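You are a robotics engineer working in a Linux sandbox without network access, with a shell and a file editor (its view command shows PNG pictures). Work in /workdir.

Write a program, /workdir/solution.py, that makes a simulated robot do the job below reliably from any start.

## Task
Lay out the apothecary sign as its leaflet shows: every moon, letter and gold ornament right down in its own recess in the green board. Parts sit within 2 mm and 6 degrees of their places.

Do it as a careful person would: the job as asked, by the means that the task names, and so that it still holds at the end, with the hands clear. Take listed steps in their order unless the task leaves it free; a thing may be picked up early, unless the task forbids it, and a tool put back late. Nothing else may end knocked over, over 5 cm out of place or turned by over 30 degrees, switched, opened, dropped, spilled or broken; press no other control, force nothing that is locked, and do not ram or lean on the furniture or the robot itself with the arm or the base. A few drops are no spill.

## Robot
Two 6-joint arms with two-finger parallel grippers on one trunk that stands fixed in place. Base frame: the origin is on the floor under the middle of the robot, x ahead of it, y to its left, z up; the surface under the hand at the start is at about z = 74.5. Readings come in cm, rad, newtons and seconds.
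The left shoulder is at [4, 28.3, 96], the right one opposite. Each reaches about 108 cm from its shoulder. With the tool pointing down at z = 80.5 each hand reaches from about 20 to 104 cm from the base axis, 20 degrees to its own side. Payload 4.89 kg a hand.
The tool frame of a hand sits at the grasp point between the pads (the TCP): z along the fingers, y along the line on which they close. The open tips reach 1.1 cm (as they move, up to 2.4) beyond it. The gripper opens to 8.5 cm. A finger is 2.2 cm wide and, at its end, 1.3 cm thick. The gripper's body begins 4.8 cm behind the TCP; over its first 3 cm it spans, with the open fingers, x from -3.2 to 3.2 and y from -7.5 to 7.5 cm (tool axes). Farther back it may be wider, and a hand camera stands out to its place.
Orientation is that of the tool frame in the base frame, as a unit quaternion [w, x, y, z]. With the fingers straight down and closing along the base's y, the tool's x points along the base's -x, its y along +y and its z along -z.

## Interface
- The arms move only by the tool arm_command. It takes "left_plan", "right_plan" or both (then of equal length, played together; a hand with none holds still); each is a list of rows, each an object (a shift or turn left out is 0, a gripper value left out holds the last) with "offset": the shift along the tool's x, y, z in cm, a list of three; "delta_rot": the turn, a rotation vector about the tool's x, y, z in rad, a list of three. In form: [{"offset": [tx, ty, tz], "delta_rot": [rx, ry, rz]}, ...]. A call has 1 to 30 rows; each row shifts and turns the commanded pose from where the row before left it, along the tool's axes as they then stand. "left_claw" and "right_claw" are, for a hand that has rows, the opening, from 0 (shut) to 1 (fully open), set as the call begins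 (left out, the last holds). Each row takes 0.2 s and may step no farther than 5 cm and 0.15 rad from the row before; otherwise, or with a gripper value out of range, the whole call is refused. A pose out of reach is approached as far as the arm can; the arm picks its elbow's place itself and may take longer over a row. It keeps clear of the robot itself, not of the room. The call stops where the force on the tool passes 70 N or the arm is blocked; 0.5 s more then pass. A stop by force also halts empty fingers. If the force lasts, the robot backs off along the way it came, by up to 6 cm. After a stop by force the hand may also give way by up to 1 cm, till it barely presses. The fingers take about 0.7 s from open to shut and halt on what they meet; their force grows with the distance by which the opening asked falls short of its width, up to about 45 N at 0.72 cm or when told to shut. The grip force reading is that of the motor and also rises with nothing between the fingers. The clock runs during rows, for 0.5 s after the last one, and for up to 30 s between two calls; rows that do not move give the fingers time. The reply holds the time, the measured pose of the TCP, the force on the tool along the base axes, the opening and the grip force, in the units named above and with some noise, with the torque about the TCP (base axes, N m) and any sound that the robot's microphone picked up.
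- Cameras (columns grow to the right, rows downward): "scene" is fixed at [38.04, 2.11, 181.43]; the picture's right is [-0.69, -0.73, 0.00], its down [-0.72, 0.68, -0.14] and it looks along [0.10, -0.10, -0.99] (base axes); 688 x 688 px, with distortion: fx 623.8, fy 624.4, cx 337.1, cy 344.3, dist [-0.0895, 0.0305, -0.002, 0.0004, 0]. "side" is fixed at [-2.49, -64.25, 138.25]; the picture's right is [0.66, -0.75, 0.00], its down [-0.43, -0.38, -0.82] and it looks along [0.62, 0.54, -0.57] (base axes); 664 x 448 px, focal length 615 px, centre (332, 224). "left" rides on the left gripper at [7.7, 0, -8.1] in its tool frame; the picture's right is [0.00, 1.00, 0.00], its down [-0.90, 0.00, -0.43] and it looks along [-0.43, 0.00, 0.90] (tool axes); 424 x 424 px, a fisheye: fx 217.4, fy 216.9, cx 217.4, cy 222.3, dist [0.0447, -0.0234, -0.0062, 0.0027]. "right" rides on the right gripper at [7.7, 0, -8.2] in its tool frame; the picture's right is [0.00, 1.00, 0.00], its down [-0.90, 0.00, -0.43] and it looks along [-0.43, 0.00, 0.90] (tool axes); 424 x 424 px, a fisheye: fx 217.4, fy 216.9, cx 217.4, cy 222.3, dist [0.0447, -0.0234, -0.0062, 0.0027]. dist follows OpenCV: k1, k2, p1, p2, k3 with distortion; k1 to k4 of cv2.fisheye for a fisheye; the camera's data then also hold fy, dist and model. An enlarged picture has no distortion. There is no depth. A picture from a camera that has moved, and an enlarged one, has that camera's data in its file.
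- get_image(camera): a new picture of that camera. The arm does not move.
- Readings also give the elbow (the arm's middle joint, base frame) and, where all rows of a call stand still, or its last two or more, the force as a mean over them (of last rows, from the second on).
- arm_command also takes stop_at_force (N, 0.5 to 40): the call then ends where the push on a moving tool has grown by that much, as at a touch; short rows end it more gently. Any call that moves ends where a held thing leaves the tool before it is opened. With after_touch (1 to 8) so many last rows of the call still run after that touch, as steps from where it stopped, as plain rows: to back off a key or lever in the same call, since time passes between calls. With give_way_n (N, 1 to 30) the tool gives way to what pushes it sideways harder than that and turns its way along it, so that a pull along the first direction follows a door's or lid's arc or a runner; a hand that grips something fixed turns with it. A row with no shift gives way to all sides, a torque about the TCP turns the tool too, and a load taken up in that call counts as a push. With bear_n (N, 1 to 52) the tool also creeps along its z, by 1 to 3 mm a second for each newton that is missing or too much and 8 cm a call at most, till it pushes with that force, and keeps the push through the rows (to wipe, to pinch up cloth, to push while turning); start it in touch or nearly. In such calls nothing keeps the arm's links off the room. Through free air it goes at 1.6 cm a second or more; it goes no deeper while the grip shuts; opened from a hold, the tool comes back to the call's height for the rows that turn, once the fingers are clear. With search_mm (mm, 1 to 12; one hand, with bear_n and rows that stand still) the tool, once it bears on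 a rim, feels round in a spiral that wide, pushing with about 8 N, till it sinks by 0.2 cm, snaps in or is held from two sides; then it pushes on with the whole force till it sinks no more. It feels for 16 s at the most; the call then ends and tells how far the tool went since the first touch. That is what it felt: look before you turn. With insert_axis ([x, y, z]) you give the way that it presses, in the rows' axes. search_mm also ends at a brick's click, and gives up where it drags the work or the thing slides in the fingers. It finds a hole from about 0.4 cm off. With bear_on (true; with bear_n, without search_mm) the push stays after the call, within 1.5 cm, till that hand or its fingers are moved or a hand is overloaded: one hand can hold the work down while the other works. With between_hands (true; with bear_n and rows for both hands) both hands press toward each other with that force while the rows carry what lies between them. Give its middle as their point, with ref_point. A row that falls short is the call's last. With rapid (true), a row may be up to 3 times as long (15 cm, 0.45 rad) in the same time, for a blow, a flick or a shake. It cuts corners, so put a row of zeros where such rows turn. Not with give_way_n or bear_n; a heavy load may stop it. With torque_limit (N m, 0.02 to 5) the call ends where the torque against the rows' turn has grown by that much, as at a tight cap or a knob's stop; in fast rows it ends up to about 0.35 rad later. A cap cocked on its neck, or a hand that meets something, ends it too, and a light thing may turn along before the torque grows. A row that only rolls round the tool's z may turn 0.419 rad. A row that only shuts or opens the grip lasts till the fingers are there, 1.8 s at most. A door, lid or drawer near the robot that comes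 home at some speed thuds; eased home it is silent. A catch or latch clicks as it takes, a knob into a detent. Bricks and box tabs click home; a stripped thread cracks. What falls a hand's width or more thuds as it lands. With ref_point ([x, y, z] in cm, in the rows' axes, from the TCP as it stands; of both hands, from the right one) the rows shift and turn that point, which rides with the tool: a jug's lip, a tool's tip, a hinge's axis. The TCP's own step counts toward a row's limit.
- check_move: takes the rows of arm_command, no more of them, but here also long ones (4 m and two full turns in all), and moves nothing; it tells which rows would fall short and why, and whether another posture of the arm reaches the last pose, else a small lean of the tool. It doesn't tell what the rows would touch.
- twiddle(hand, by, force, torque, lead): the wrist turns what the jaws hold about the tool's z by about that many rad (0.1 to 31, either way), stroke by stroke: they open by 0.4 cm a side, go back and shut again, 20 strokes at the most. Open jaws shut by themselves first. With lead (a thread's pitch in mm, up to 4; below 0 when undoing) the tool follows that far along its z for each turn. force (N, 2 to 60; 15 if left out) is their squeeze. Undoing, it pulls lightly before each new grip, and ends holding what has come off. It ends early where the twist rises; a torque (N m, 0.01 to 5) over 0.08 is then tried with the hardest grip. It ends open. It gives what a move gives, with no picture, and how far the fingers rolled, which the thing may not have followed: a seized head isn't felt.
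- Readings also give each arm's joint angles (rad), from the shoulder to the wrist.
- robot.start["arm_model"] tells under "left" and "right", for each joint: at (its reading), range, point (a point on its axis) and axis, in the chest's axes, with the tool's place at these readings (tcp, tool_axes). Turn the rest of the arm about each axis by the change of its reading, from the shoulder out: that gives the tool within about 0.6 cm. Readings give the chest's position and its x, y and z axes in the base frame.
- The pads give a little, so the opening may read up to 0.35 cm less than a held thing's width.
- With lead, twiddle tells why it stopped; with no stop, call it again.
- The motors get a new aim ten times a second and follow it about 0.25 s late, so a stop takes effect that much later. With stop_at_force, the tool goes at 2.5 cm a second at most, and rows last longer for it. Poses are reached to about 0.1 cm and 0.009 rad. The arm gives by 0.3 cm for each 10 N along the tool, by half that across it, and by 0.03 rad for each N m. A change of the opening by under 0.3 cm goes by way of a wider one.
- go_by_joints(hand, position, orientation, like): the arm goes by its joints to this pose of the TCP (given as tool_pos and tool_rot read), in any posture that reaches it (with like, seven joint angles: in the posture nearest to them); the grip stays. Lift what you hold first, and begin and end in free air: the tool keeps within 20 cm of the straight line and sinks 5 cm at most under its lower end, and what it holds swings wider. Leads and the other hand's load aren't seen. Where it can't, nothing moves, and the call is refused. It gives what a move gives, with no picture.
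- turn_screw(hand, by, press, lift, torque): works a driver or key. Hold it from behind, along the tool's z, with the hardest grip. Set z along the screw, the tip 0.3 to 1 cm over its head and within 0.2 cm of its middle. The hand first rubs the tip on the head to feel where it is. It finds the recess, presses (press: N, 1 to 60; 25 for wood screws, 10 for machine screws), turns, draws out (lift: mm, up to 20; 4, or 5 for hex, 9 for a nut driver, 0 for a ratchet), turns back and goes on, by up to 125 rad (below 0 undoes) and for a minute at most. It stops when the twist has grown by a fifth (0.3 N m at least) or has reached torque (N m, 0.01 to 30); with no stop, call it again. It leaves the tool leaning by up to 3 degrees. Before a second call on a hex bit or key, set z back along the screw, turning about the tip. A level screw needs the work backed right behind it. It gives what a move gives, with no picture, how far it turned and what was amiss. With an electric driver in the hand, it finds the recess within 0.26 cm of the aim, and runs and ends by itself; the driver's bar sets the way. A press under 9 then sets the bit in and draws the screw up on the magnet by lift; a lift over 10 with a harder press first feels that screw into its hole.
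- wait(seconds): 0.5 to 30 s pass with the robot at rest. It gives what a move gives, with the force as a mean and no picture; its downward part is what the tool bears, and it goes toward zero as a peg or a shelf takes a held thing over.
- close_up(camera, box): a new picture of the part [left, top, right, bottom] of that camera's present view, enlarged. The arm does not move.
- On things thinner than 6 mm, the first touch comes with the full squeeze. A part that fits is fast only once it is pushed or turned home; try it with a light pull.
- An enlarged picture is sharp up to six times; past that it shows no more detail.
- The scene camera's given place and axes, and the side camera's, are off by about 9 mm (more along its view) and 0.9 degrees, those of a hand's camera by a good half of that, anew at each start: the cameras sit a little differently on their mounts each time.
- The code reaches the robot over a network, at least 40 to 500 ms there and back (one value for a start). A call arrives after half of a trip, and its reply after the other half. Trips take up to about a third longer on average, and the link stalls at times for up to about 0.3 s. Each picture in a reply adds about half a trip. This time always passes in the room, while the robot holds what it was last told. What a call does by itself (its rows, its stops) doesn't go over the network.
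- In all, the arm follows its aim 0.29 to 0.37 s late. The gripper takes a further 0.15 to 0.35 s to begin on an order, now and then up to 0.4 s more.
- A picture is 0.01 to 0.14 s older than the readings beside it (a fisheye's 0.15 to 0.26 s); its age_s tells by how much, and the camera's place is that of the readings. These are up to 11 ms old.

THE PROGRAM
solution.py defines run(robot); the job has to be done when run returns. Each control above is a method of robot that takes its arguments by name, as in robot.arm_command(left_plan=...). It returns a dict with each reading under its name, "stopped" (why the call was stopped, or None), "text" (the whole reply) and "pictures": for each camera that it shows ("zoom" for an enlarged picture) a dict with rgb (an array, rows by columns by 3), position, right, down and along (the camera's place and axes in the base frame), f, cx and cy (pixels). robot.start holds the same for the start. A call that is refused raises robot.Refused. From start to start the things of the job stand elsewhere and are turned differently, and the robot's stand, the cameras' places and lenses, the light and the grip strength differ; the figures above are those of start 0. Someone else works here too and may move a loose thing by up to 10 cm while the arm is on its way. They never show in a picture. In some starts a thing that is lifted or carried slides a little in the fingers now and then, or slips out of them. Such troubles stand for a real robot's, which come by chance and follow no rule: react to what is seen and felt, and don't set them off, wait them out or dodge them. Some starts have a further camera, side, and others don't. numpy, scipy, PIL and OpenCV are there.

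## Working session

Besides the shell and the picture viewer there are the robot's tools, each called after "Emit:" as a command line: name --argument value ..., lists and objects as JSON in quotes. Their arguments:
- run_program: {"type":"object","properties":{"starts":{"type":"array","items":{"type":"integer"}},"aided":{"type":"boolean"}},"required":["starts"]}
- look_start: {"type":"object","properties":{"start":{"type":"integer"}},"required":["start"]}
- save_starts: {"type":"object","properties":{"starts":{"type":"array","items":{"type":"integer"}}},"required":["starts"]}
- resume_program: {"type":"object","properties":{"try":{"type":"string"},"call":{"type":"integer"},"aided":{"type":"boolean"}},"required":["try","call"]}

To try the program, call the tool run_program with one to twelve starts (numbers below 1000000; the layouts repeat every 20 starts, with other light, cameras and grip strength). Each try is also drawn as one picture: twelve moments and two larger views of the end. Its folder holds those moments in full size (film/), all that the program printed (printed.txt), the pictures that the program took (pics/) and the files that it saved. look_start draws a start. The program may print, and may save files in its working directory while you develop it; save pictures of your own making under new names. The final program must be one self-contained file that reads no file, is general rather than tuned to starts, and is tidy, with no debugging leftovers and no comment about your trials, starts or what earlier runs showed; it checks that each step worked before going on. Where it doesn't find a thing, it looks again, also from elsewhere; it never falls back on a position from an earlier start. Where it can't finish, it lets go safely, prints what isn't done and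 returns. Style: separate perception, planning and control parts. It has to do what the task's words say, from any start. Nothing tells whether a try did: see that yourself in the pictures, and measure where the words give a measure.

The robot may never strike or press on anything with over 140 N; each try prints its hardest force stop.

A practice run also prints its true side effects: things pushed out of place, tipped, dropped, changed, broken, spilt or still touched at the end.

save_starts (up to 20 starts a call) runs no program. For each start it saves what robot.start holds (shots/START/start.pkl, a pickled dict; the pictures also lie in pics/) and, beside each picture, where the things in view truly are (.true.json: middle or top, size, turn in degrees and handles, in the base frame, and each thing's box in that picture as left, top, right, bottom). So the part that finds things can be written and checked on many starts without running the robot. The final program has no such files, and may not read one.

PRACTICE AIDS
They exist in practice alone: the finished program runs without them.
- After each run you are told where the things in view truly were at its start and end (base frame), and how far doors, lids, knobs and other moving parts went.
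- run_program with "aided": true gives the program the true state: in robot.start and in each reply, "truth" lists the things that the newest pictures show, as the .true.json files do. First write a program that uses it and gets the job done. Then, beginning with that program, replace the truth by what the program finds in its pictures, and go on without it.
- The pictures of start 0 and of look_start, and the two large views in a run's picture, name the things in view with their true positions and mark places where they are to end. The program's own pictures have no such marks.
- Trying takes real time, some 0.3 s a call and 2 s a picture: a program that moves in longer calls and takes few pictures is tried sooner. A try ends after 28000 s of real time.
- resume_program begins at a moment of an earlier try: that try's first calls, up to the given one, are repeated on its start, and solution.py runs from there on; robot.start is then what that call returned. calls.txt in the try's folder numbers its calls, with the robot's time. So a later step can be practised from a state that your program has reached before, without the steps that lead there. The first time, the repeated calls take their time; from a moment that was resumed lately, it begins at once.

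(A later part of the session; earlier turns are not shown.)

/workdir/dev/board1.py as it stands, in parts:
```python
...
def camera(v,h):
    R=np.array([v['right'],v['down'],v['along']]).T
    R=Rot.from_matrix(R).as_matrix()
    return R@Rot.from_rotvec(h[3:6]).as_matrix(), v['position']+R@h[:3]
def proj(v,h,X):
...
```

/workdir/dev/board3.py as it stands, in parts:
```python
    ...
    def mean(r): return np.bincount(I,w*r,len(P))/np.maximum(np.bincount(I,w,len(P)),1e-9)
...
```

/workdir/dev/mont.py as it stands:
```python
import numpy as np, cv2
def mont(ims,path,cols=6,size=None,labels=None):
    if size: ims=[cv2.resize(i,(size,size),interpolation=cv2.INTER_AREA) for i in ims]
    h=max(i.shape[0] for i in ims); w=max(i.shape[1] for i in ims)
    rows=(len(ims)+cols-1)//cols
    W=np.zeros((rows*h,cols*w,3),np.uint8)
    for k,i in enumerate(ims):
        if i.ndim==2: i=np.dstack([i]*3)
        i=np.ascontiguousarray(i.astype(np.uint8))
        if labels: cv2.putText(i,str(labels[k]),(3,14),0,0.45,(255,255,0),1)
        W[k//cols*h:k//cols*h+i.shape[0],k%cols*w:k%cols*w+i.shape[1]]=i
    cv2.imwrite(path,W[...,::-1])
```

```bash
mkdir -p /workdir/src; cd /workdir; cat > src/10_kit.py <<'EOF'
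"""Lay out the apothecary sign: every moon, letter and gold ornament into its own recess.

Sections: geometry, the kit, perception, planning, control and the job.
Lengths are in cm and angles in rad; a pose is a 4 x 4 matrix in the base frame.
"""
from dataclasses import dataclass, field
from functools import lru_cache

import cv2
import numpy as np
from scipy.ndimage import gaussian_filter1d
from scipy.optimize import least_squares
from scipy.spatial.transform import Rotation

# ======================================================================================
# Geometry
# ======================================================================================


def rigid(shift=(0, 0, 0), turn=(0, 0, 0)):
    """The pose with this shift and this rotation vector."""
    pose = np.eye(4)
    pose[:3, :3] = Rotation.from_rotvec(turn).as_matrix()
    pose[:3, 3] = shift
    return pose


def level(x, y, z, yaw):
    return rigid((x, y, z), (0, 0, yaw))


def turn_of(pose):
    return Rotation.from_matrix(pose[:3, :3]).as_rotvec()


def yaw_of(pose):
    return float(np.arctan2(pose[1, 0], pose[0, 0]))


def tilt_of(pose):
    return float(np.arccos(np.clip(abs(pose[2, 2]), 0, 1)))


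def wrap(angle):
    return (angle + np.pi) % (2 * np.pi) - np.pi


def inverse(pose):
    return np.linalg.inv(pose)


def at_height(points, z):
    return np.concatenate([points, np.full(points.shape[:-1] + (1,), float(z))], axis=-1)


def carry(pose, points):
    """Points (flat ones lie at z = 0) taken from the pose's frame to its parent's."""
    points = np.asarray(points, float)
    if points.shape[-1] == 2:
        points = at_height(points, 0)
    return points @ pose[:3, :3].T + pose[:3, 3]


def apart(a, b):
    """The level distance between two poses."""
    return float(np.linalg.norm(a[:2, 3] - b[:2, 3]))


def circle(radius, count=16):
    angles = np.linspace(0, 2 * np.pi, count, endpoint=False)
    return radius * np.c_[np.cos(angles), np.sin(angles)]


def trace(starts, ends, step):
    """Evenly spread points on these segments, with the normals to their right."""
    sides = ends - starts
    lengths = np.linalg.norm(sides, axis=1)
    reached = np.cumsum(lengths)
    marks = np.arange(step / 2, reached[-1], step)
    index = np.searchsorted(reached, marks)
    along = sides[index] / lengths[index, None]
    points = ends[index] - along * (reached[index] - marks)[:, None]
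    return points, np.c_[along[:, 1], -along[:, 0]]


def trace_loops(loops, step):
    return trace(np.concatenate(loops), np.concatenate([np.roll(p, -1, 0) for p in loops]), step)


def distance_to(polygon, points):
    """The distance of flat points from a polygon, negative inside it."""
    sides = np.roll(polygon, -1, 0) - polygon
    rel = points[..., None, :] - polygon
    share = np.clip((rel * sides).sum(-1) / (sides * sides).sum(-1), 0, 1)
    distance = np.linalg.norm(rel - share[..., None] * sides, axis=-1).min(-1)
    spans = (rel[..., 1] < 0) != (rel[..., 1] < sides[:, 1])
    left = (sides[:, 0] * rel[..., 1] > sides[:, 1] * rel[..., 0]) == (sides[:, 1] > 0)
    return np.where((spans & left).sum(-1) % 2 == 1, -distance, distance)


# ======================================================================================
# The kit. Outlines run anticlockwise and are written in tenths of a millimetre.
# A part's frame is under its middle; the board's is on its top face, with y up the sign.
# ======================================================================================

BOARD_THICKNESS = 1.1
RECESS_DEPTH = 0.5
PLAY = 0.075  # between a part and the wall of its recess
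BEVEL = 0.08  # on the top edges of the parts and the rims of the recesses


def points_of(text):
    return np.array([pair.split(",") for pair in text.split()], float) / 100


def moon_outline(phase, radius=2.2, tip=0.19, scale=200):
    """A half disc joined to (phase > 0) or hollowed by a half ellipse, with rounded tips."""
    disc = circle(radius, 180)
    disc[disc[:, 0] > 0, 0] *= phase
    middle = radius + 2 * tip
    mask = np.zeros((int(2 * middle * scale),) * 2, np.uint8)
    cv2.fillPoly(mask, [np.round((disc + middle) * scale * 16).astype(np.int32)], 1, shift=4)
    rounding = cv2.getStructuringElement(cv2.MORPH_ELLIPSE, (2 * round(tip * scale) + 1,) * 2)
    mask = cv2.morphologyEx(mask, cv2.MORPH_OPEN, rounding)
    contour = cv2.findContours(mask, cv2.RETR_EXTERNAL, cv2.CHAIN_APPROX_NONE)[0][0]
    smooth = gaussian_filter1d(contour.astype(np.float32), 5, axis=0, mode="wrap")
    outline = cv2.approxPolyDP(smooth, 1.2, True)[::-1, 0] / scale
    return outline - (outline.min(0) + outline.max(0)) / 2


@dataclass(eq=False)
class Shape:
    name: str
    outline: np.ndarray
    holes: list = field(default_factory=list)
    period: float = 2 * np.pi  # the least turn after which it looks the same; 0 if round
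    gold: bool = False

    @property
    def height(self):
        """The height of the upright walls."""
        return 1.2 if self.gold else 1.3

    @property
    def top(self):
        """The height with any relief."""
        return 1.5 if self.gold else 1.3

    @property
    def radius(self):
        return float(np.linalg.norm(self.outline, axis=1).max())


FULL = Shape("full moon", moon_outline(1), period=0)
GIBBOUS = Shape("gibbous moon", moon_outline(0.5))
HALF = Shape("half moon", moon_outline(0))
THICK = Shape("thick crescent", moon_outline(-0.25))
CRESCENT = Shape("crescent", moon_outline(-0.455))
THIN = Shape("thin crescent", moon_outline(-0.64))
A = Shape("letter A", points_of("""
    -149,-152 -114,-165 -84,-165 -55,-86 55,-86 84,-165 114,-165 149,-152 31,165 -31,165"""),
          [points_of("0,56 28,-18 -28,-18")])
E = Shape("letter E", points_of("""
    -125,-165 125,-165 125,-99 -59,-99 -59,-33 88,-33 88,33 -59,33 -59,99 125,99 125,165
    -125,165"""))
F = Shape("letter F", points_of("""
    -125,-165 -59,-165 -59,-33 88,-33 88,33 -59,33 -59,99 125,99 125,165 -125,165"""))
I = Shape("letter I", points_of("""
    -85,-165 85,-165 85,-99 33,-99 33,99 85,99 85,165 -85,165 -85,99 -33,99 -33,-99 -85,-99"""),
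          period=np.pi)
R = Shape("letter R", points_of("""
    -130,-165 -64,-165 -64,-43 -33,-43 72,-165 99,-165 130,-138 130,-131 44,-32 80,-6 102,24
    110,60 102,98 79,129 49,149 8,165 -130,165"""),
          [points_of("-64,99 -2,98 32,84 43,62 32,38 -2,24 -64,23")])
S = Shape("letter S", points_of("""
    -77,130 -112,88 -102,40 -52,-13 29,-47 67,-73 54,-86 24,-102 -21,-92 -103,-57 -129,-118
    -33,-160 9,-166 54,-152 95,-126 129,-89 122,-42 73,7 -13,43 -40,69 -15,86 9,94 99,62
    125,121 41,162 -2,166"""))
CREST = Shape("gold crest", points_of("""
    -386,-133 -377,-190 -359,-208 350,-250 368,-242 379,-228 386,-208 385,-166 355,-95 183,115
    74,219 39,243 5,250 -40,241 -176,142 -334,-34 -369,-88"""), gold=True)
LEFT_SCROLL = Shape("left gold scroll", points_of("""
    293,197 247,237 212,248 -79,221 -116,195 -175,131 -276,-77 -293,-134 -309,-207 -294,-231
    -254,-248 -219,-245 -138,-212 42,-111 259,42 293,76 306,105 309,129 307,163"""), gold=True)
RIGHT_SCROLL = Shape("right gold scroll", points_of("""
    -284,207 -309,160 -310,119 -300,87 -273,53 -240,28 -25,-123 141,-213 224,-246 248,-248
    283,-237 305,-222 310,-197 308,-176 231,25 171,139 116,207 75,230 -208,248 -252,233"""),
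                     gold=True)


@dataclass(eq=False)
class Seat:
    """A recess: the shape that it takes and where that lies on the board."""
    shape: Shape
    x: float
    y: float

    @property
    def pose(self):
        return level(self.x, self.y, -RECESS_DEPTH, 0)


# The leaflet's steps. Within a step, parts that need room at their sides come first.
STEPS = [
    [Seat(HALF, -2.98, -5.93), Seat(GIBBOUS, -8.18, -6.19), Seat(FULL, -12.98, -6.72)],
    [Seat(THIN, 12.58, -6.77), Seat(CRESCENT, 7.44, -6.22), Seat(THICK, 2.24, -5.95)],
    [Seat(S, 9.86, -0.5), Seat(A, -6.48, -0.5), Seat(E, 5.92, -0.5), Seat(I, 3.13, -0.5),
     Seat(R, 0.26, -0.5), Seat(E, -3.09, -0.5), Seat(F, -9.7, -0.5), Seat(A, 0, 4.3)],
    [Seat(CREST, 0, 9.61), Seat(LEFT_SCROLL, -9.81, 5.47), Seat(RIGHT_SCROLL, 9.82, 5.47)],
]
SEATS = [seat for step in STEPS for seat in step]
SHAPES = list(dict.fromkeys(seat.shape for seat in SEATS))

_HALF_BOARD = points_of("""
    1800,-1404 1800,-4 1720,120 1580,160 1528,381 1403,600 1257,674 1101,862 880,958 618,960
    507,997 403,1159 204,1257""")
BOARD_OUTLINE = np.concatenate([_HALF_BOARD, [[0, 13.96]], _HALF_BOARD[::-1] * [-1, 1]])

# The straight strokes of the printed word, two points each, with the white on their left.
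PRINT = points_of("""
    -1301,-1031 -1385,-1251 -1326,-1164 -1292,-1074 -1328,-1197 -1248,-1197 -1279,-1083
    -1250,-1163 -1152,-1251 -1235,-1031 -1232,-1283 -1137,-1283 -1085,-1059 -1085,-1250
    -1005,-1021 -1105,-1021 -1106,-1283 -991,-1284 -1024,-1144 -1023,-1058 -468,-1053
    -468,-1244 -496,-1282 -375,-1282 -320,-1020 -551,-1021 -404,-1244 -405,-1058 -263,-1053
    -263,-1168 -188,-1020 -283,-1020 -274,-1283 -179,-1282 -116,-1282 -11,-1282 -17,-1020
    -107,-1020 -30,-1245 -30,-1060 47,-1058 47,-1248 225,-1019 35,-1020 34,-1282 239,-1282
    210,-1258 125,-1260 677,-1029 593,-1248 653,-1161 685,-1076 697,-1077 727,-1157 828,-1248
    744,-1028 755,-1280 840,-1280 894,-1051 894,-1246 872,-1280 978,-1280 991,-1018 886,-1018
    958,-1134 958,-1054 998,-1182 1055,-1270 1112,-1250 1059,-1177 1260,-1020 1150,-1018
    1175,-1054 1242,-1171 1290,-1132 1246,-1054 1217,-1282 1332,-1282 1349,-1052 1304,-1136
    1315,-1169 1377,-1055""").reshape(-1, 2, 2)

EOF
cat > src/20_see.py <<'EOF'

# ======================================================================================
# Perception
# ======================================================================================

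LEVEL, UPRIGHT, FREE = [0, 1, 5], [0, 1, 2, 5], [0, 1, 2, 3, 4, 5]  # freedoms of a fit


def camera_pose(picture):
    axes = np.array([picture["right"], picture["down"], picture["along"]], float).T
    return rigid(picture["position"], Rotation.from_matrix(axes).as_rotvec())


def to_pixels(lens, points):
    """Where points, given in a camera's own frame, appear in its picture."""
    depth = np.maximum(points[..., 2], 1e-3)
    x, y = points[..., 0] / depth, points[..., 1] / depth
    r2 = x * x + y * y
    if lens.get("model") == "fisheye":
        r = np.sqrt(r2) + 1e-9
        angle = np.arctan(r)
        gain = angle / r * np.polyval([*lens["dist"][::-1], 1], angle ** 2)
        x, y = x * gain, y * gain
    elif lens.get("model") == "radial":
        k1, k2, p1, p2, k3 = lens["dist"]
        gain = np.polyval([k3, k2, k1, 1], np.minimum(r2, 1))
        x, y = (x * gain + 2 * p1 * x * y + p2 * (r2 + 2 * x * x),
                y * gain + p1 * (r2 + 2 * y * y) + 2 * p2 * x * y)
    return np.stack([lens["cx"] + lens["f"] * x, lens["cy"] + lens.get("fy", lens["f"]) * y], -1)


class View:
    """A picture and its camera. The error is the camera's true pose in its reported one."""

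    def __init__(self, picture, error=np.eye(4)):
        self.lens = picture
        self.reported = camera_pose(picture)
        self.pose = self.reported @ error
        self.rgb = cv2.GaussianBlur(np.asarray(picture["rgb"], np.float32), (0, 0), 0.6)

    @property
    def eye(self):
        return self.pose[:3, 3]

    def pixel_size(self, point):
        return float(np.linalg.norm(point - self.eye)) / self.lens["f"]

    def project(self, points):
        """The pixels of these points, and which of them are inside the picture."""
        pixels = to_pixels(self.lens, carry(inverse(self.pose), points))
        return pixels, ((pixels > 1) & (pixels < np.array(self.rgb.shape[1::-1]) - 2)).all(-1)

    def sample(self, grid):
        """The colours at a grid of points, and which of them are inside the picture."""
        pixels, inside = self.project(grid)
        pixels = np.clip(pixels, -1, 2000).astype(np.float32)
        return cv2.remap(self.rgb, pixels, None, cv2.INTER_LINEAR,
                         borderMode=cv2.BORDER_REPLICATE), inside


class PartEdges:
    """The edges of a part that a camera can see."""

    def __init__(self, shape):
        self.shape = shape
        self.points, self.normals = trace_loops([shape.outline] + shape.holes, 0.06)
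        self.outer = distance_to(shape.outline, self.points) > -1e-6

    def seen_from(self, eye):
        points, normals, height = self.points, self.normals, self.shape.height
        slope = (eye[:2] - points) / max(eye[2], 1)
        facing = (slope * normals).sum(1)
        foot = self.outer & (facing > 0.15)
        rays = points[foot, None] + slope[foot, None] * np.linspace(0.1, height, 6)[:, None]
        foot[foot] = (distance_to(self.shape.outline, rays) > 0).all(1)
        rings = [(at_height(points, height - BEVEL), normals),
                 (at_height(points[foot], 0), normals[foot])]
        if not self.shape.gold:
            rings.append((at_height(points - BEVEL * normals, height), normals))
        points, normals = (np.concatenate(ring) for ring in zip(*rings))
        return points, normals, None

    @staticmethod
    def response(steps, colours, _):
        contrast = np.linalg.norm(steps, axis=-1) / (colours.mean((1, 2)) + 30)[:, None]
        return contrast / (contrast.max(1, keepdims=True) + 0.03)


class BoardEdges:
    """The printed word and the borders of the wooden floors in the empty recesses."""
    WOOD, WHITE = np.array([1.0, -1.0, 0.0]) / 2, np.array([1.0, 1.0, 1.0]) / 15

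    def __init__(self, empty=SEATS):
        loops = [seat.shape.outline + [seat.x, seat.y] for seat in empty]
        self.rims = trace_loops(loops, 0.15) if loops else (np.zeros((0, 2)),) * 2
        self.print = trace(PRINT[:, 0], PRINT[:, 1], 0.1)

    def seen_from(self, eye):
        points, normals = self.rims
        wall_shows = ((eye[:2] - points) * normals).sum(1) < 0
        rims = np.c_[points + PLAY * normals, np.where(wall_shows, -RECESS_DEPTH, -BEVEL)]
        colour = [self.WOOD] * len(rims) + [self.WHITE] * len(self.print[0])
        return (np.concatenate([rims, at_height(self.print[0], 0)]),
                np.concatenate([normals, self.print[1]]), np.array(colour))

    @staticmethod
    def response(steps, _, colour):
        fall = np.maximum(-(steps * colour[:, None]).sum(-1), 0)
        return fall / (fall.max(1, keepdims=True) + 1)


@dataclass
class Fit:
    pose: np.ndarray
    quality: float  # how well the picture's edges lie on the model's, 0 to 1
    points: np.ndarray  # the model's edge points in view, in its own frame


def edge_profiles(view, pose, model, offsets):
    """How strong the picture's edges are across the model's, and how a motion moves those."""
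    eye = carry(inverse(pose), view.eye)
    points, normals, kind = model.seen_from(eye)
    across = at_height(normals, 0)
    colours, inside = view.sample(carry(pose, points[:, None] + offsets[:, None] * across[:, None]))
    pixels_per_step = (offsets[1] - offsets[0]) / view.pixel_size(carry(pose, points.mean(0)))
    steps = gaussian_filter1d(colours, max(0.7, 0.5 / pixels_per_step), axis=1, order=1)
    response = model.response(steps / min(pixels_per_step, 1), colours, kind)
    rays = points - eye
    across[:, 2] = -(across * rays).sum(1) / rays[:, 2]
    lever = np.c_[across, np.cross(points, across)]
    inside = inside.all(1)
    return points[inside], response[inside], lever[inside]


def align(view, pose, model, freedoms, reach):
    """Move a model, from about this pose, till its edges lie on those in the picture."""
    finest = max(4 * view.pixel_size(pose[:3, 3]), 0.12)
    reaches = [r for r in (reach, reach / 2, reach / 4) if r > 1.3 * finest] + [finest] * 2
    for reach in reaches:
        offsets = np.linspace(-reach, reach, 33)
        points, response, lever = edge_profiles(view, pose, model, offsets)
        if len(points) < 30:
            return Fit(pose, 0.0, points)
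        lever, motion = lever[:, freedoms], np.zeros(6)
        for spread in np.geomspace(reach / 2, reach / 5, 12):
            misses = offsets - (lever @ motion[freedoms])[:, None]
            pull = response ** 3 * np.exp(-0.5 * (misses / spread) ** 2)
            stiffness = lever.T @ (lever * pull.sum(1)[:, None]) + 1e-2 * np.eye(len(freedoms))
            motion[freedoms] += np.linalg.solve(stiffness, lever.T @ (pull * misses).sum(1))
        pose = pose @ rigid(motion[:3], motion[3:])
    return Fit(pose, float(response[:, 15:18].max(1).mean()), points)

EOF
cat > dev/build.sh <<'EOF'
#!/bin/bash
cd /workdir; cat src/*.py > dev/sol.py
EOF
chmod +x dev/build.sh; dev/build.sh
cat > dev/t1.py <<'EOF'
import sys; sys.path.insert(0,'dev')
from sol import *
from mont import *
import pickle,time
V,M=pickle.load(open('runs/004_start5/views.pkl','rb'))
H,b,zr,zf,pc,curves,K=pickle.load(open('dev/cal1.pkl','rb'))
ERR={k:rigid(h[:3],h[3:]) for k,h in H.items()}
NAMES={'full moon':FULL,'gibbous moon':GIBBOUS,'half moon':HALF,'thick crescent moon':THICK,'crescent moon':CRESCENT,'thin crescent moon':THIN,'sign letter a':A,'sign letter e':E,'sign letter f':F,'sign letter i':I,'sign letter r':R,'sign letter s':S,'gold scroll':LEFT_SCROLL,'crest':CREST,'scroll l':RIGHT_SCROLL}
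def draw(view,fit,scale=1,col=(255,0,0),im=None):
    if im is None: im=cv2.resize(np.asarray(view.lens['rgb']),None,fx=scale,fy=scale,interpolation=cv2.INTER_CUBIC)
    uv,ok=view.project(carry(fit.pose,fit.points))
    for u in np.round((uv[ok]+.5)*scale-.5).astype(int): im[u[1],u[0]]=col
    return im
if __name__=='__main__':
  for s in SHAPES: print(s.name,len(s.outline),cv2.contourArea(s.outline.astype(np.float32),True).__round__(2),np.ptp(s.outline,axis=0).round(2))
  Q=[v for v in V if isinstance(v['tag'],tuple)]
  ims=[]; P={}
  for top,obl in zip(Q[::2],Q[1::2]):
    n,c,y,_=top['tag']; s=NAMES[n]; m=PartEdges(s); vt=View(top,ERR[top['side']]); vo=View(obl,ERR[top['side']])
    t0=time.time()
    if n in('crest','scroll l'):
        f=max((align(vt,level(c[0]+dx,c[1]+dy,74.5,a),m,LEVEL,1.) for a in np.radians([125,135,145] if n=='crest' else [-110,-100,-90,-80]) for dx in (-1,0,1) for dy in (-1,0,1)),key=lambda f:f.quality)
    else: f=align(vt,level(c[0],c[1],74.5,np.radians(y)),m,LEVEL,0.4)
    fz=align(vt,f.pose,m,UPRIGHT,0.2)
    g=align(vo,f.pose,m,LEVEL,0.3); gz=align(vo,f.pose,m,UPRIGHT,0.3)
    d=lambda a:np.r_[(a.pose[:3,3]-f.pose[:3,3])*10,np.degrees(wrap(yaw_of(a.pose)-yaw_of(f.pose)))].round(2)
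    print(n,f.pose[:2,3].round(2),np.degrees(yaw_of(f.pose)).round(1),'q %.2f %.2f'%(f.quality,g.quality),'z',d(fz)[2],'obl',d(g),d(gz))
    P[(n,tuple(c))]=f.pose
    if s.gold or s in (S,R,THIN): ims+=[draw(vt,f,1.5),draw(vo,Fit(f.pose,0,g.points),1.5)]
  pickle.dump(P,open('dev/poses5.pkl','wb'))
  mont(ims,'pics/m2.png',cols=3)
  m=BoardEdges()
  for v in [v for v in V if not isinstance(v['tag'],tuple)][::3]:
    f=align(View(v,ERR[v['side']]),level(b[0],b[1]+0.094,75.62,b[3]),m,LEVEL,0.4); print(v['tag'],len(f.points),f.pose[:3,3].round(3),np.degrees(yaw_of(f.pose)).round(2),round(f.quality,2))
EOF
time python3 dev/t1.py
```

```text
half moon 39 7.57 [2.2  4.38]
gibbous moon 57 11.38 [3.3 4.4]
full moon 63 15.18 [4.4 4.4]
thin crescent 40 2.43 [1.21 3.62]
crescent 46 3.98 [1.62 4.09]
thick crescent 50 5.62 [1.93 4.28]
letter S 26 4.62 [2.58 3.32]
letter A 10 4.95 [2.98 3.3 ]
letter E 12 5.58 [2.5 3.3]
letter I 12 3.55 [1.7 3.3]
letter R 17 6.21 [2.6 3.3]
letter F 10 4.36 [2.5 3.3]
gold crest 17 24.98 [7.72 5.  ]
left gold scroll 19 17.81 [6.18 4.96]
right gold scroll 20 18.06 [6.2  4.96]
full moon [58.14 35.43] -14.8 q 0.79 0.66 z -0.76 obl [0.08 0.02 0.   0.78] [ 0.22  0.02 -0.2   0.77]
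thick crescent moon [49.21 19.08] -2.0 q 0.79 0.61 z -0.66 obl [ 0.13 -0.05  0.   -0.18] [ 1.19 -0.1  -1.65 -0.2 ]
thin crescent moon [64.75 28.93] -67.6 q 0.82 0.61 z 0.61 obl [ 0.14 -0.26  0.    0.38] [-0.31 -0.28  0.67  0.46]
sign letter a [70.54 31.15] -82.2 q 0.52 0.50 z 1.1 obl [ 0.18 -0.07  0.    0.13] [ 0.65 -0.06 -0.69  0.17]
sign letter f [61.5  21.56] -73.1 q 0.52 0.59 z -0.23 obl [-0.07 -0.05  0.   -0.15] [ 0.05 -0.03 -0.17 -0.17]
sign letter e [64.27 34.57] -178.0 q 0.54 0.58 z -0.14 obl [-0.09 -0.15  0.    0.05] [ 0.43 -0.17 -0.7   0.07]
sign letter r [53.36 29.6 ] 78.8 q 0.60 0.58 z 0.11 obl [ 0.39  0.07  0.   -0.06] [ 0.46  0.07 -0.11 -0.07]
crest [78.41 25.73] 136.1 q 0.51 0.41 z 3.33 obl [0.02 1.43 0.   2.02] [-14.33   4.3   18.6    1.99]
scroll l [69.91 21.79] -107.6 q 0.51 0.46 z -2.9 obl [1.02 0.78 0.   0.08] [ 3.39  0.05 -6.77  0.55]
gibbous moon [ 54.94 -36.55] -76.9 q 0.72 0.69 z -0.16 obl [ 0.04 -0.44  0.    0.51] [ 0.28 -0.43 -0.37  0.52]
half moon [ 60.6  -42.87] -78.3 q 0.73 0.71 z -0.26 obl [ 0.6  -0.28  0.   -0.02] [ 0.6  -0.28  0.   -0.03]
crescent moon [ 58.83 -25.37] 87.7 q 0.65 0.71 z 0.23 obl [ 0.23 -0.    0.   -0.07] [ 0.29 -0.   -0.08 -0.07]
sign letter a [ 47.88 -33.98] 173.6 q 0.54 0.56 z 1.03 obl [ 0.22  0.4   0.   -0.6 ] [ 0.69  0.42 -0.7  -0.55]
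sign letter i [ 67.05 -35.41] 107.8 q 0.57 0.60 z 0.12 obl [ 0.27 -0.24  0.    0.06] [ 0.26 -0.24  0.02  0.06]
sign letter e [ 69.88 -24.68] -4.3 q 0.56 0.59 z 0.09 obl [ 0.26 -0.16  0.   -0.14] [ 0.32 -0.16 -0.09 -0.14]
sign letter s [ 49.07 -26.68] 168.3 q 0.58 0.57 z 0.44 obl [ 0.12 -0.41  0.   -0.21] [ 0.4  -0.4  -0.45 -0.13]
gold scroll [ 74.16 -31.8 ] -6.9 q 0.76 0.59 z -1.93 obl [-0.24 -0.47  0.    1.37] [ 1.44 -0.53 -3.32 -0.18]
cal 1425 [66.607 -2.422 75.62 ] -89.99 0.77
cal 1011 [66.593 -2.391 75.62 ] -89.97 0.76
cal 1091 [66.58  -2.386 75.62 ] -89.96 0.79
cal 297 [66.584 -2.418 75.62 ] -89.96 0.67
grid 182 [66.593 -2.435 75.62 ] -90.06 0.87
grid 238 [66.595 -2.401 75.62 ] -89.95 0.86
grid 361 [66.594 -2.414 75.62 ] -89.92 0.69
grid 108 [66.567 -2.419 75.62 ] -90.13 0.78
grid 263 [66.599 -2.423 75.62 ] -90.01 0.7
grid 71 [66.596 -2.423 75.62 ] -89.88 0.75
cal 1535 [66.619 -2.426 75.62 ] -90.03 0.77
cal 1104 [66.635 -2.431 75.62 ] -90.02 0.76
cal 1152 [66.598 -2.412 75.62 ] -90.02 0.76
cal 318 [66.609 -2.421 75.62 ] -90.01 0.69
real	0m12.945s
user	0m12.829s
sys	0m0.301s
```

View /workdir/pics/m2.png

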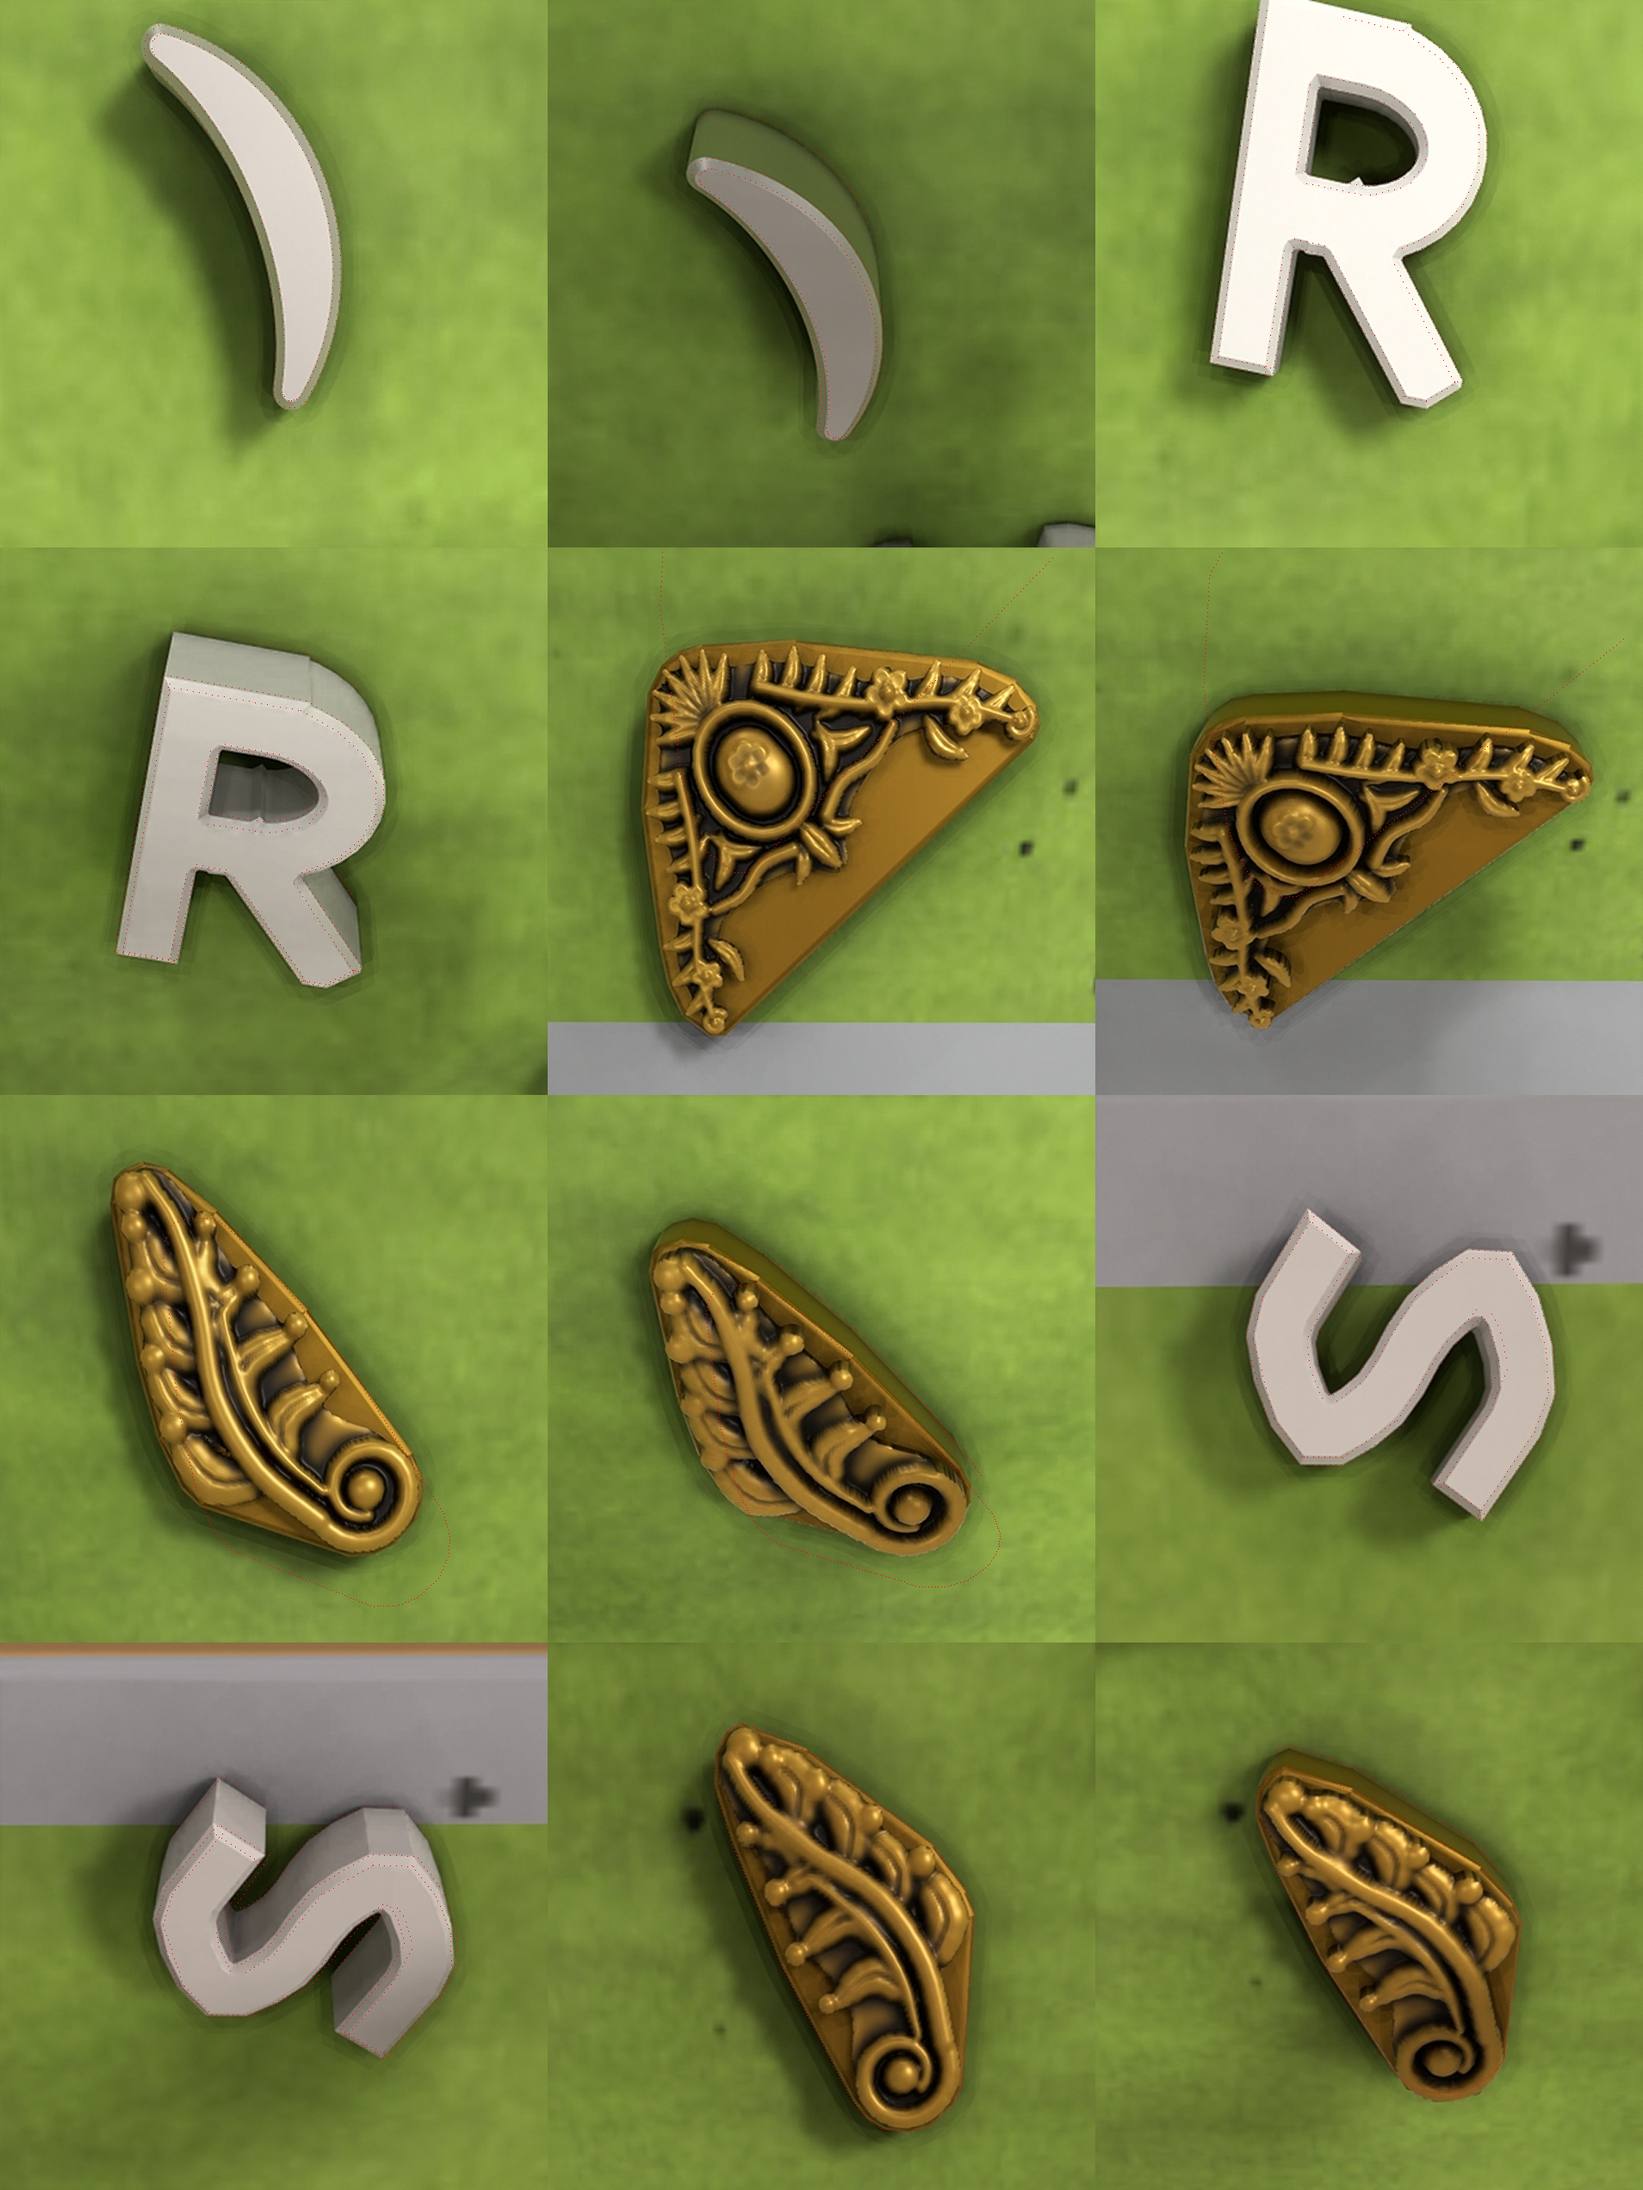

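```bash
cd /workdir; python3 - <<'EOF'
import pickle,numpy as np
H,b,*_=pickle.load(open('dev/cal1.pkl','rb'))
P=pickle.load(open('dev/poses5.pkl','rb'))
s=open('dev/sol.py').read()
s+="\nHH="+repr({k:v.round(5).tolist() for k,v in H.items()})+"\nPP="+repr({k[0]+str(int(k[1][1]>0)):[*v[:2,3].round(3).tolist(),float(np.arctan2(v[1,0],v[0,0]))] for k,v in P.items()})
s+='''
FLIP=rigid(turn=(0,np.pi,0))
class Hand:
    def __init__(s,robot,side):
        s.r=robot; s.side=side; s.st=robot.start; s.lens=robot.start['pictures'][side]
        s.mount=inverse(s.pose)@camera_pose(s.lens); s.err=rigid(HH[side][:3],HH[side][3:])
    def g(s,k): return s.st[s.side+'_'+k]
    @property
    def pose(s):
        q=s.g('tool_rot'); return rigid(s.g('tool_pos'),Rotation.from_quat([*q[1:],q[0]]).as_rotvec())@FLIP
    def go(s,T,claw=None,step=3.,rest=0,**kw):
        p0=s.pose; d=T[:3,3]-p0[:3,3]; dy=yaw_of(T)-yaw_of(p0)
        t0=turn_of(rigid(turn=(0,0,-yaw_of(p0)))@p0); t1=turn_of(rigid(turn=(0,0,-yaw_of(T)))@T)
        n=int(max(1,np.ceil(np.linalg.norm(d)/step),np.ceil((abs(dy)+np.linalg.norm(t1-t0))/0.14)))
        W=[level(*(p0[:3,3]+d*a),yaw_of(p0)+dy*a)@rigid(turn=t0+(t1-t0)*a)@FLIP for a in np.linspace(0,1,n+1)]
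        rows=[{'offset':D[:3,3].tolist(),'delta_rot':turn_of(D).tolist()} for D in (inverse(a)@b for a,b in zip(W,W[1:]))]+[{}]*rest
        for i in range(0,len(rows),30):
            a={s.side+'_plan':rows[i:i+30]}
            if claw is not None: a[s.side+'_claw']=claw
            s.st=s.r.arm_command(**a,**kw)
            if s.st['stopped']: print('  STOP',s.st['stopped']); break
        e=s.pose[:3,3]-T[:3,3]
        print('  go',T[:3,3].round(2),'err mm',(e*10).round(1),'rot',(turn_of(inverse(T)@s.pose)*57.3).round(2),'F',s.g('ft_force'),s.st.get(s.side+'_mean force'),'w',s.g('gripper_width'),s.g('gripper_force'))
    def wait(s,T=None):
        s.st=s.r.wait(seconds=0.6); print('  wait',s.pose[:3,3].round(2) if T is None else ((s.pose[:3,3]-T[:3,3])*10).round(1),s.g('mean force'),'w',s.g('gripper_width'),s.g('gripper_force'))
    def claw(s,w):
        s.st=s.r.arm_command(**{s.side+'_plan':[{}]*6,s.side+'_claw':max(w,0)/8.5}); print('  claw',w,s.g('gripper_width'),s.g('gripper_force'),s.st['stopped'],s.st.get(s.side+'_mean force'))
    def zoom(s,X,half):
        uv=to_pixels(s.lens,carry(inverse(s.pose@s.mount@s.err),np.array(X)+at_height(circle(half),0)))
        lo,hi=np.clip(uv.min(0),0,423),np.clip(uv.max(0),0,423)
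        r=s.r.close_up(camera=s.side,box=[int(lo[0]),int(lo[1]),int(hi[0])+1,int(hi[1])+1])
        return View(r['pictures']['zoom'],s.err)
def run(robot):
    L=Hand(robot,'left'); Rr=Hand(robot,'right')
    Rr.go(level(28,-55,100,0)); L.go(level(28,55,100,0)); L.wait()
    robot.get_image(camera='scene')
    for box in ([30,150,250,400],[220,150,440,400],[400,150,620,400]): robot.close_up(camera='scene',box=box)
    for y in (25,0,-15):
        L.go(level(68,y,100,0)@rigid(turn=(0,-0.5,0))); L.wait(); robot.close_up(camera='left',box=[70,50,360,300])
    robot.close_up(camera='left',box=[0,0,424,424])
    L.go(level(55,13,85,0))
    for w in (8.5,5,3.5,1.5,0.):
        L.claw(w); L.go(level(54,19+5,77.6,0)); L.wait()
        L.go(level(54,24,74.5+0.6,0),step=0.15,stop_at_force=3); L.wait(); L.go(level(54,24,78,0)) if w>8 else None
        L.go(level(54,24,79,0))
def part_tests(robot):
    pass
'''
s=s.replace("level(55,13,85,0)","level(56,16,85,0)").replace("level(54,19+5,77.6,0)","level(55,16,77.6,np.pi/2)").replace("level(54,24,74.5+0.6,0)","level(55,16,75.1,np.pi/2)").replace("; L.go(level(54,24,78,0)) if w>8 else None","").replace("level(54,24,79,0)","level(55,16,79,np.pi/2)")
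s=s.replace("level(55,16,","level(56.5,22,").replace("np.pi/2)); L.wait()","0)); L.wait()").replace("75.1,np.pi/2)","75.1,0)").replace("79,np.pi/2)","79,0)").replace("level(56.5,22,","level(55,22.2,")
s=s.replace("def part_tests(robot):\n    pass\n",'''    B=level(66.6,-2.415,75.62,-np.pi/2); m=BoardEdges()
    for key,shape,seat,ang,u,w,sq in [('thick crescent moon1',THICK,SEATS[5],np.pi/2,(-0.1,0),1.7,0.4),('thin crescent moon1',THIN,SEATS[3],np.pi/2,(-0.1,0),1.0,0.4),('full moon1',FULL,SEATS[2],0,(0,0),4.4,0.4),('sign letter e1',E,SEATS[11],0,(0,0),3.3,0.4),('sign letter r1',R,SEATS[10],0,(-0.1,0),3.3,0.8),('sign letter f1',F,SEATS[12],0,(-0.6,0),3.3,0.4)]:
        print(key); x,y,a=PP[key]; P=level(x,y,74.5,a); tip=np.sqrt(5.715**2-(w/2-.49)**2)-3.27
        G=min((level(*u,0.7+tip,ang+k) for k in (0,np.pi)),key=lambda G:max(abs(yaw_of(P@G)),abs(yaw_of(B@G))+.3))
        T=P@G; up=lambda T,z:rigid((0,0,z))@T
        L.go(up(T,3),claw=(w+1)/8.5); L.go(up(T,1)); L.wait(up(T,1)); L.go(T,step=.5); L.wait(T)
        em=PartEdges(shape)
        def inhand(guess):
            v=L.zoom((L.pose@guess)[:3,3]+[0,0,.8],3.); Hd=v.reported@inverse(L.mount); f=align(v,Hd@guess,em,LEVEL,0.3); g=align(v,f.pose,em,FREE,0.2)
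            r=inverse(Hd)@f.pose; r2=inverse(Hd)@g.pose; print('  inhand',r[:3,3].round(3),round(np.degrees(yaw_of(r)),2),round(f.quality,2),'free',r2[:3,3].round(3),np.degrees(turn_of(inverse(r)@r2)).round(1),round(g.quality,2)); return r
        r=inhand(inverse(L.pose)@P); L.claw(w-sq); L.wait(T); r=inhand(r)
        L.go(up(T,3),step=1); D=B@seat.pose@inverse(r); D=level(*D[:3,3],yaw_of(D)); L.go(up(D,2.4),step=2); L.go(up(D,1.1),step=1); L.wait(up(D,1.1)); r=inhand(r)
        v=View(robot.close_up(camera='left',box=[80,70,350,330])['pictures']['zoom'],L.err); f=align(v,B,m,LEVEL,0.3); print('  board',f.pose[:3,3].round(3),np.degrees(yaw_of(f.pose)).round(2),f.quality)
        D=f.pose@seat.pose@inverse(r); D=level(*D[:3,3],yaw_of(D))
        for k in range(2): L.go(up(D,0.7),rest=2); L.wait(up(D,0.7))
        L.go(up(D,-0.25),step=0.1,stop_at_force=4); L.wait(D); print(L.st['text'][:0]); inhand(r)
        L.claw(w+0.25); L.go(up(D,3),step=1); L.wait(); v=L.zoom(D[:3,3]-[0,0,2],4)
        f=align(v,B@seat.pose,em,FREE,0.3); print('  seated',(inverse(B@seat.pose)@f.pose)[:3,3].round(2),f.quality)
''')
open('solution.py','w').write(s)
EOF
tail -32 solution.py | head -14
```

```text
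        return View(r['pictures']['zoom'],s.err)
def run(robot):
    L=Hand(robot,'left'); Rr=Hand(robot,'right')
    Rr.go(level(28,-55,100,0)); L.go(level(28,55,100,0)); L.wait()
    robot.get_image(camera='scene')
    for box in ([30,150,250,400],[220,150,440,400],[400,150,620,400]): robot.close_up(camera='scene',box=box)
    for y in (25,0,-15):
        L.go(level(68,y,100,0)@rigid(turn=(0,-0.5,0))); L.wait(); robot.close_up(camera='left',box=[70,50,360,300])
    robot.close_up(camera='left',box=[0,0,424,424])
    L.go(level(56,16,85,0))
    for w in (8.5,5,3.5,1.5,0.):
        L.claw(w); L.go(level(55,22.2,77.6,0)); L.wait()
        L.go(level(55,22.2,75.1,0),step=0.15,stop_at_force=3); L.wait()
        L.go(level(55,22.2,79,0))
```

Emit:
run_program --starts '[5]'

```text
start 5: the program ran to its end; ended at 277 s after 204 calls; force stops 0; side effects: none; picture: runs/005_start5/film.png
truly, at the start (base frame, cm): recessed sign board middle [66.6, -2.5, 75.2], turned -90.0 degrees; full moon middle [58.2, 35.3, 75.1], turned -13.0 degrees; gibbous moon middle [54.9, -36.6, 75.1], turned -77.0 degrees; half moon middle [60.6, -43.0, 75.1], turned -78.0 degrees; thick crescent moon middle [49.2, 19.0, 75.1], turned -2.0 degrees; crescent moon middle [58.8, -25.4, 75.1], turned 88.0 degrees; thin crescent moon middle [64.8, 28.8, 75.1], turned -67.0 degrees; sign letter a middle [70.5, 31.1, 75.1], turned -82.0 degrees; sign letter f middle [61.5, 21.5, 75.1], turned -73.0 degrees; sign letter a middle [47.9, -34.0, 75.1], turned 173.0 degrees; sign letter e middle [64.3, 34.5, 75.1], turned -178.0 degrees; sign letter r middle [53.4, 29.5, 75.1], turned 79.0 degrees; sign letter i middle [67.1, -35.5, 75.1], turned 108.0 degrees; sign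 letter e middle [69.9, -24.8, 75.1], turned -4.0 degrees; sign letter s middle [49.1, -26.8, 75.1], turned 169.0 degrees; gold scroll middle [74.1, -31.9, 75.2], turned -7.0 degrees
truly, at the end (base frame, cm): recessed sign board middle [66.6, -2.5, 75.2], turned -90.0 degrees; full moon middle [59.9, 10.4, 75.7], turned -86.0 degrees; gibbous moon middle [54.9, -36.6, 75.1], turned -77.0 degrees; half moon middle [60.6, -43.0, 75.1], turned -78.0 degrees; thick crescent moon middle [60.7, -4.8, 75.7], turned -90.0 degrees; crescent moon middle [58.8, -25.4, 75.1], turned 88.0 degrees; thin crescent moon middle [59.9, -15.1, 75.7], turned -91.0 degrees; sign letter a middle [70.5, 31.1, 75.1], turned -82.0 degrees; sign letter f middle [66.0, 7.2, 75.7], turned -89.0 degrees; sign letter a middle [47.9, -34.0, 75.1], turned 173.0 degrees; sign letter e middle [66.1, 0.6, 75.7], turned -90.0 degrees; sign letter r middle [66.0, -2.7, 75.7], turned -90.0 degrees; sign letter i middle [67.1, -35.5, 75.1], turned 108.0 degrees; sign letter e middle [69.9, -24.8, 75.1], turned -4.0 degrees; sign letter s middle [49.1, -26.8, 75.1], turned 169.0 degrees; gold scroll middle [74.1, -31.9, 75.2], turned -7.0 degrees
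8] err mm [ 0.8 -0.1 -0.2] rot [-0.16 -0.   -0.16] F [0.7, -0.4, -0.7] None w 3.57 0.0
  wait [66.05 -2.72 81.04] [-0.14, -0.24, -0.32] w 3.57 0.1
  seated [ 0.48 -0.11 -0.57] 0.5098425286317484
sign letter f1
  go [61.32 22.13 80.53] err mm [-0.9 -0.8  2. ] rot [ 0.32 -0.05 -0.01] F [0.0, -0.1, -0.4] None w 4.34 0.0
  go [61.32 22.13 78.53] err mm [-0.6  0.4 -1. ] rot [-0.14  0.18 -0.01] F [-0.5, -0.6, -0.2] None w 4.34 0.0
  wait [-0.5  0.3 -1.2] [0.14, -0.11, 0.0] w 4.34 0.0
  go [61.32 22.13 77.53] err mm [ 1.   0.3 -0.3] rot [ 0.32 -0.05 -0.01] F [0.0, 0.1, 0.0] None w 4.34 0.1
  wait [ 1.1  0.3 -0.2] [-0.08, -0.27, -0.12] w 4.34 0.0
  inhand [ 0.651 -0.046 -3.01 ] -0.3 0.63 free [ 0.865 -0.033 -3.225] [ 0.8 -1.5  0.7] 0.63
  claw 2.9 3.28 12.2 None [-0.07, 0.05, 0.05]
  wait [ 1.1  0.3 -0.2] [0.02, 0.06, 0.17] w 3.28 12.4
  inhand [ 0.665  0.085 -3.011] -0.67 0.6 free [ 0.911  0.085 -3.253] [ 0.2 -2.   0.4] 0.64
  go [61.32 22.13 80.53] err mm [-0.2 -0.7 -0.7] rot [-0.04  0.25 -0.11] F [-0.5, 0.3, 0.0] None w 3.28 12.2
  go [65.99  7.95 80.53] err mm [ 0.7 -0.1  1.6] rot [ 0.08 -0.24  0.22] F [-0.4, -0.5, -0.2] None w 3.28 12.3
  go [65.99  7.95 79.23] err mm [-0.   0.3 -0.1] rot [ 0.08  0.24 -0.19] F [0.3, 0.2, 0.5] None w 3.28 12.2
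  wait [-0.2  0.3  0.3] [-0.09, 0.14, -0.27] w 3.28 12.2
  inhand [ 0.663  0.078 -3.011] -0.63 0.58 free [ 0.87   0.084 -3.218] [ 0.2 -1.5  0.3] 0.64
  board [66.55  -2.384 75.62 ] -89.84 0.3768392542049533
  go [65.92  7.98 78.83] err mm [-0.1  0.2 -0.9] rot [-0.4   0.08 -0.14] F [0.4, 0.0, -0.4] [0.11, -0.09, 0.0] w 3.28 11.8
  wait [-0.1  0.2 -0.9] [0.02, 0.26, 0.06] w 3.28 12.1
  go [65.92  7.98 78.83] err mm [-0.3  0.2  0.3] rot [0.08 0.08 0.35] F [0.4, 0.6, -0.2] [-0.26, 0.21, 0.02] w 3.28 12.5
  wait [-0.3  0.2  0.2] [0.1, -0.11, -0.15] w 3.28 12.2
  STOP stopped in row 8 (left hand): the force on the tool changed by as much as was asked; the commanded pose now lies on the row's line, as far along as the tool got
  go [65.92  7.98 77.88] err mm [ 0.5 -0.2  6.2] rot [0.08 0.08 0.35] F [0.6, 1.3, 1.0] None w 3.28 12.8
  wait [0. 0. 4.] [1.58, -0.34, 0.44] w 3.28 12.3

  inhand [ 0.662  0.081 -3.011] -0.71 0.6 free [ 0.885  0.085 -3.232] [ 0.1 -1.8  0.3] 0.64
  claw 3.55 3.54 0.0 None [-0.05, 0.09, 0.4]
  go [65.92  7.98 81.13] err mm [-0.1  1.3  0.5] rot [-0.16 -0.32  0.35] F [-1.0, -0.1, -0.1] None w 3.54 0.1
  wait [65.94  8.09 81.18] [0.06, -0.12, 0.01] w 3.54 0.0
  seated [ 0.68 -0.08 -0.78] 0.47830688889428813
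```

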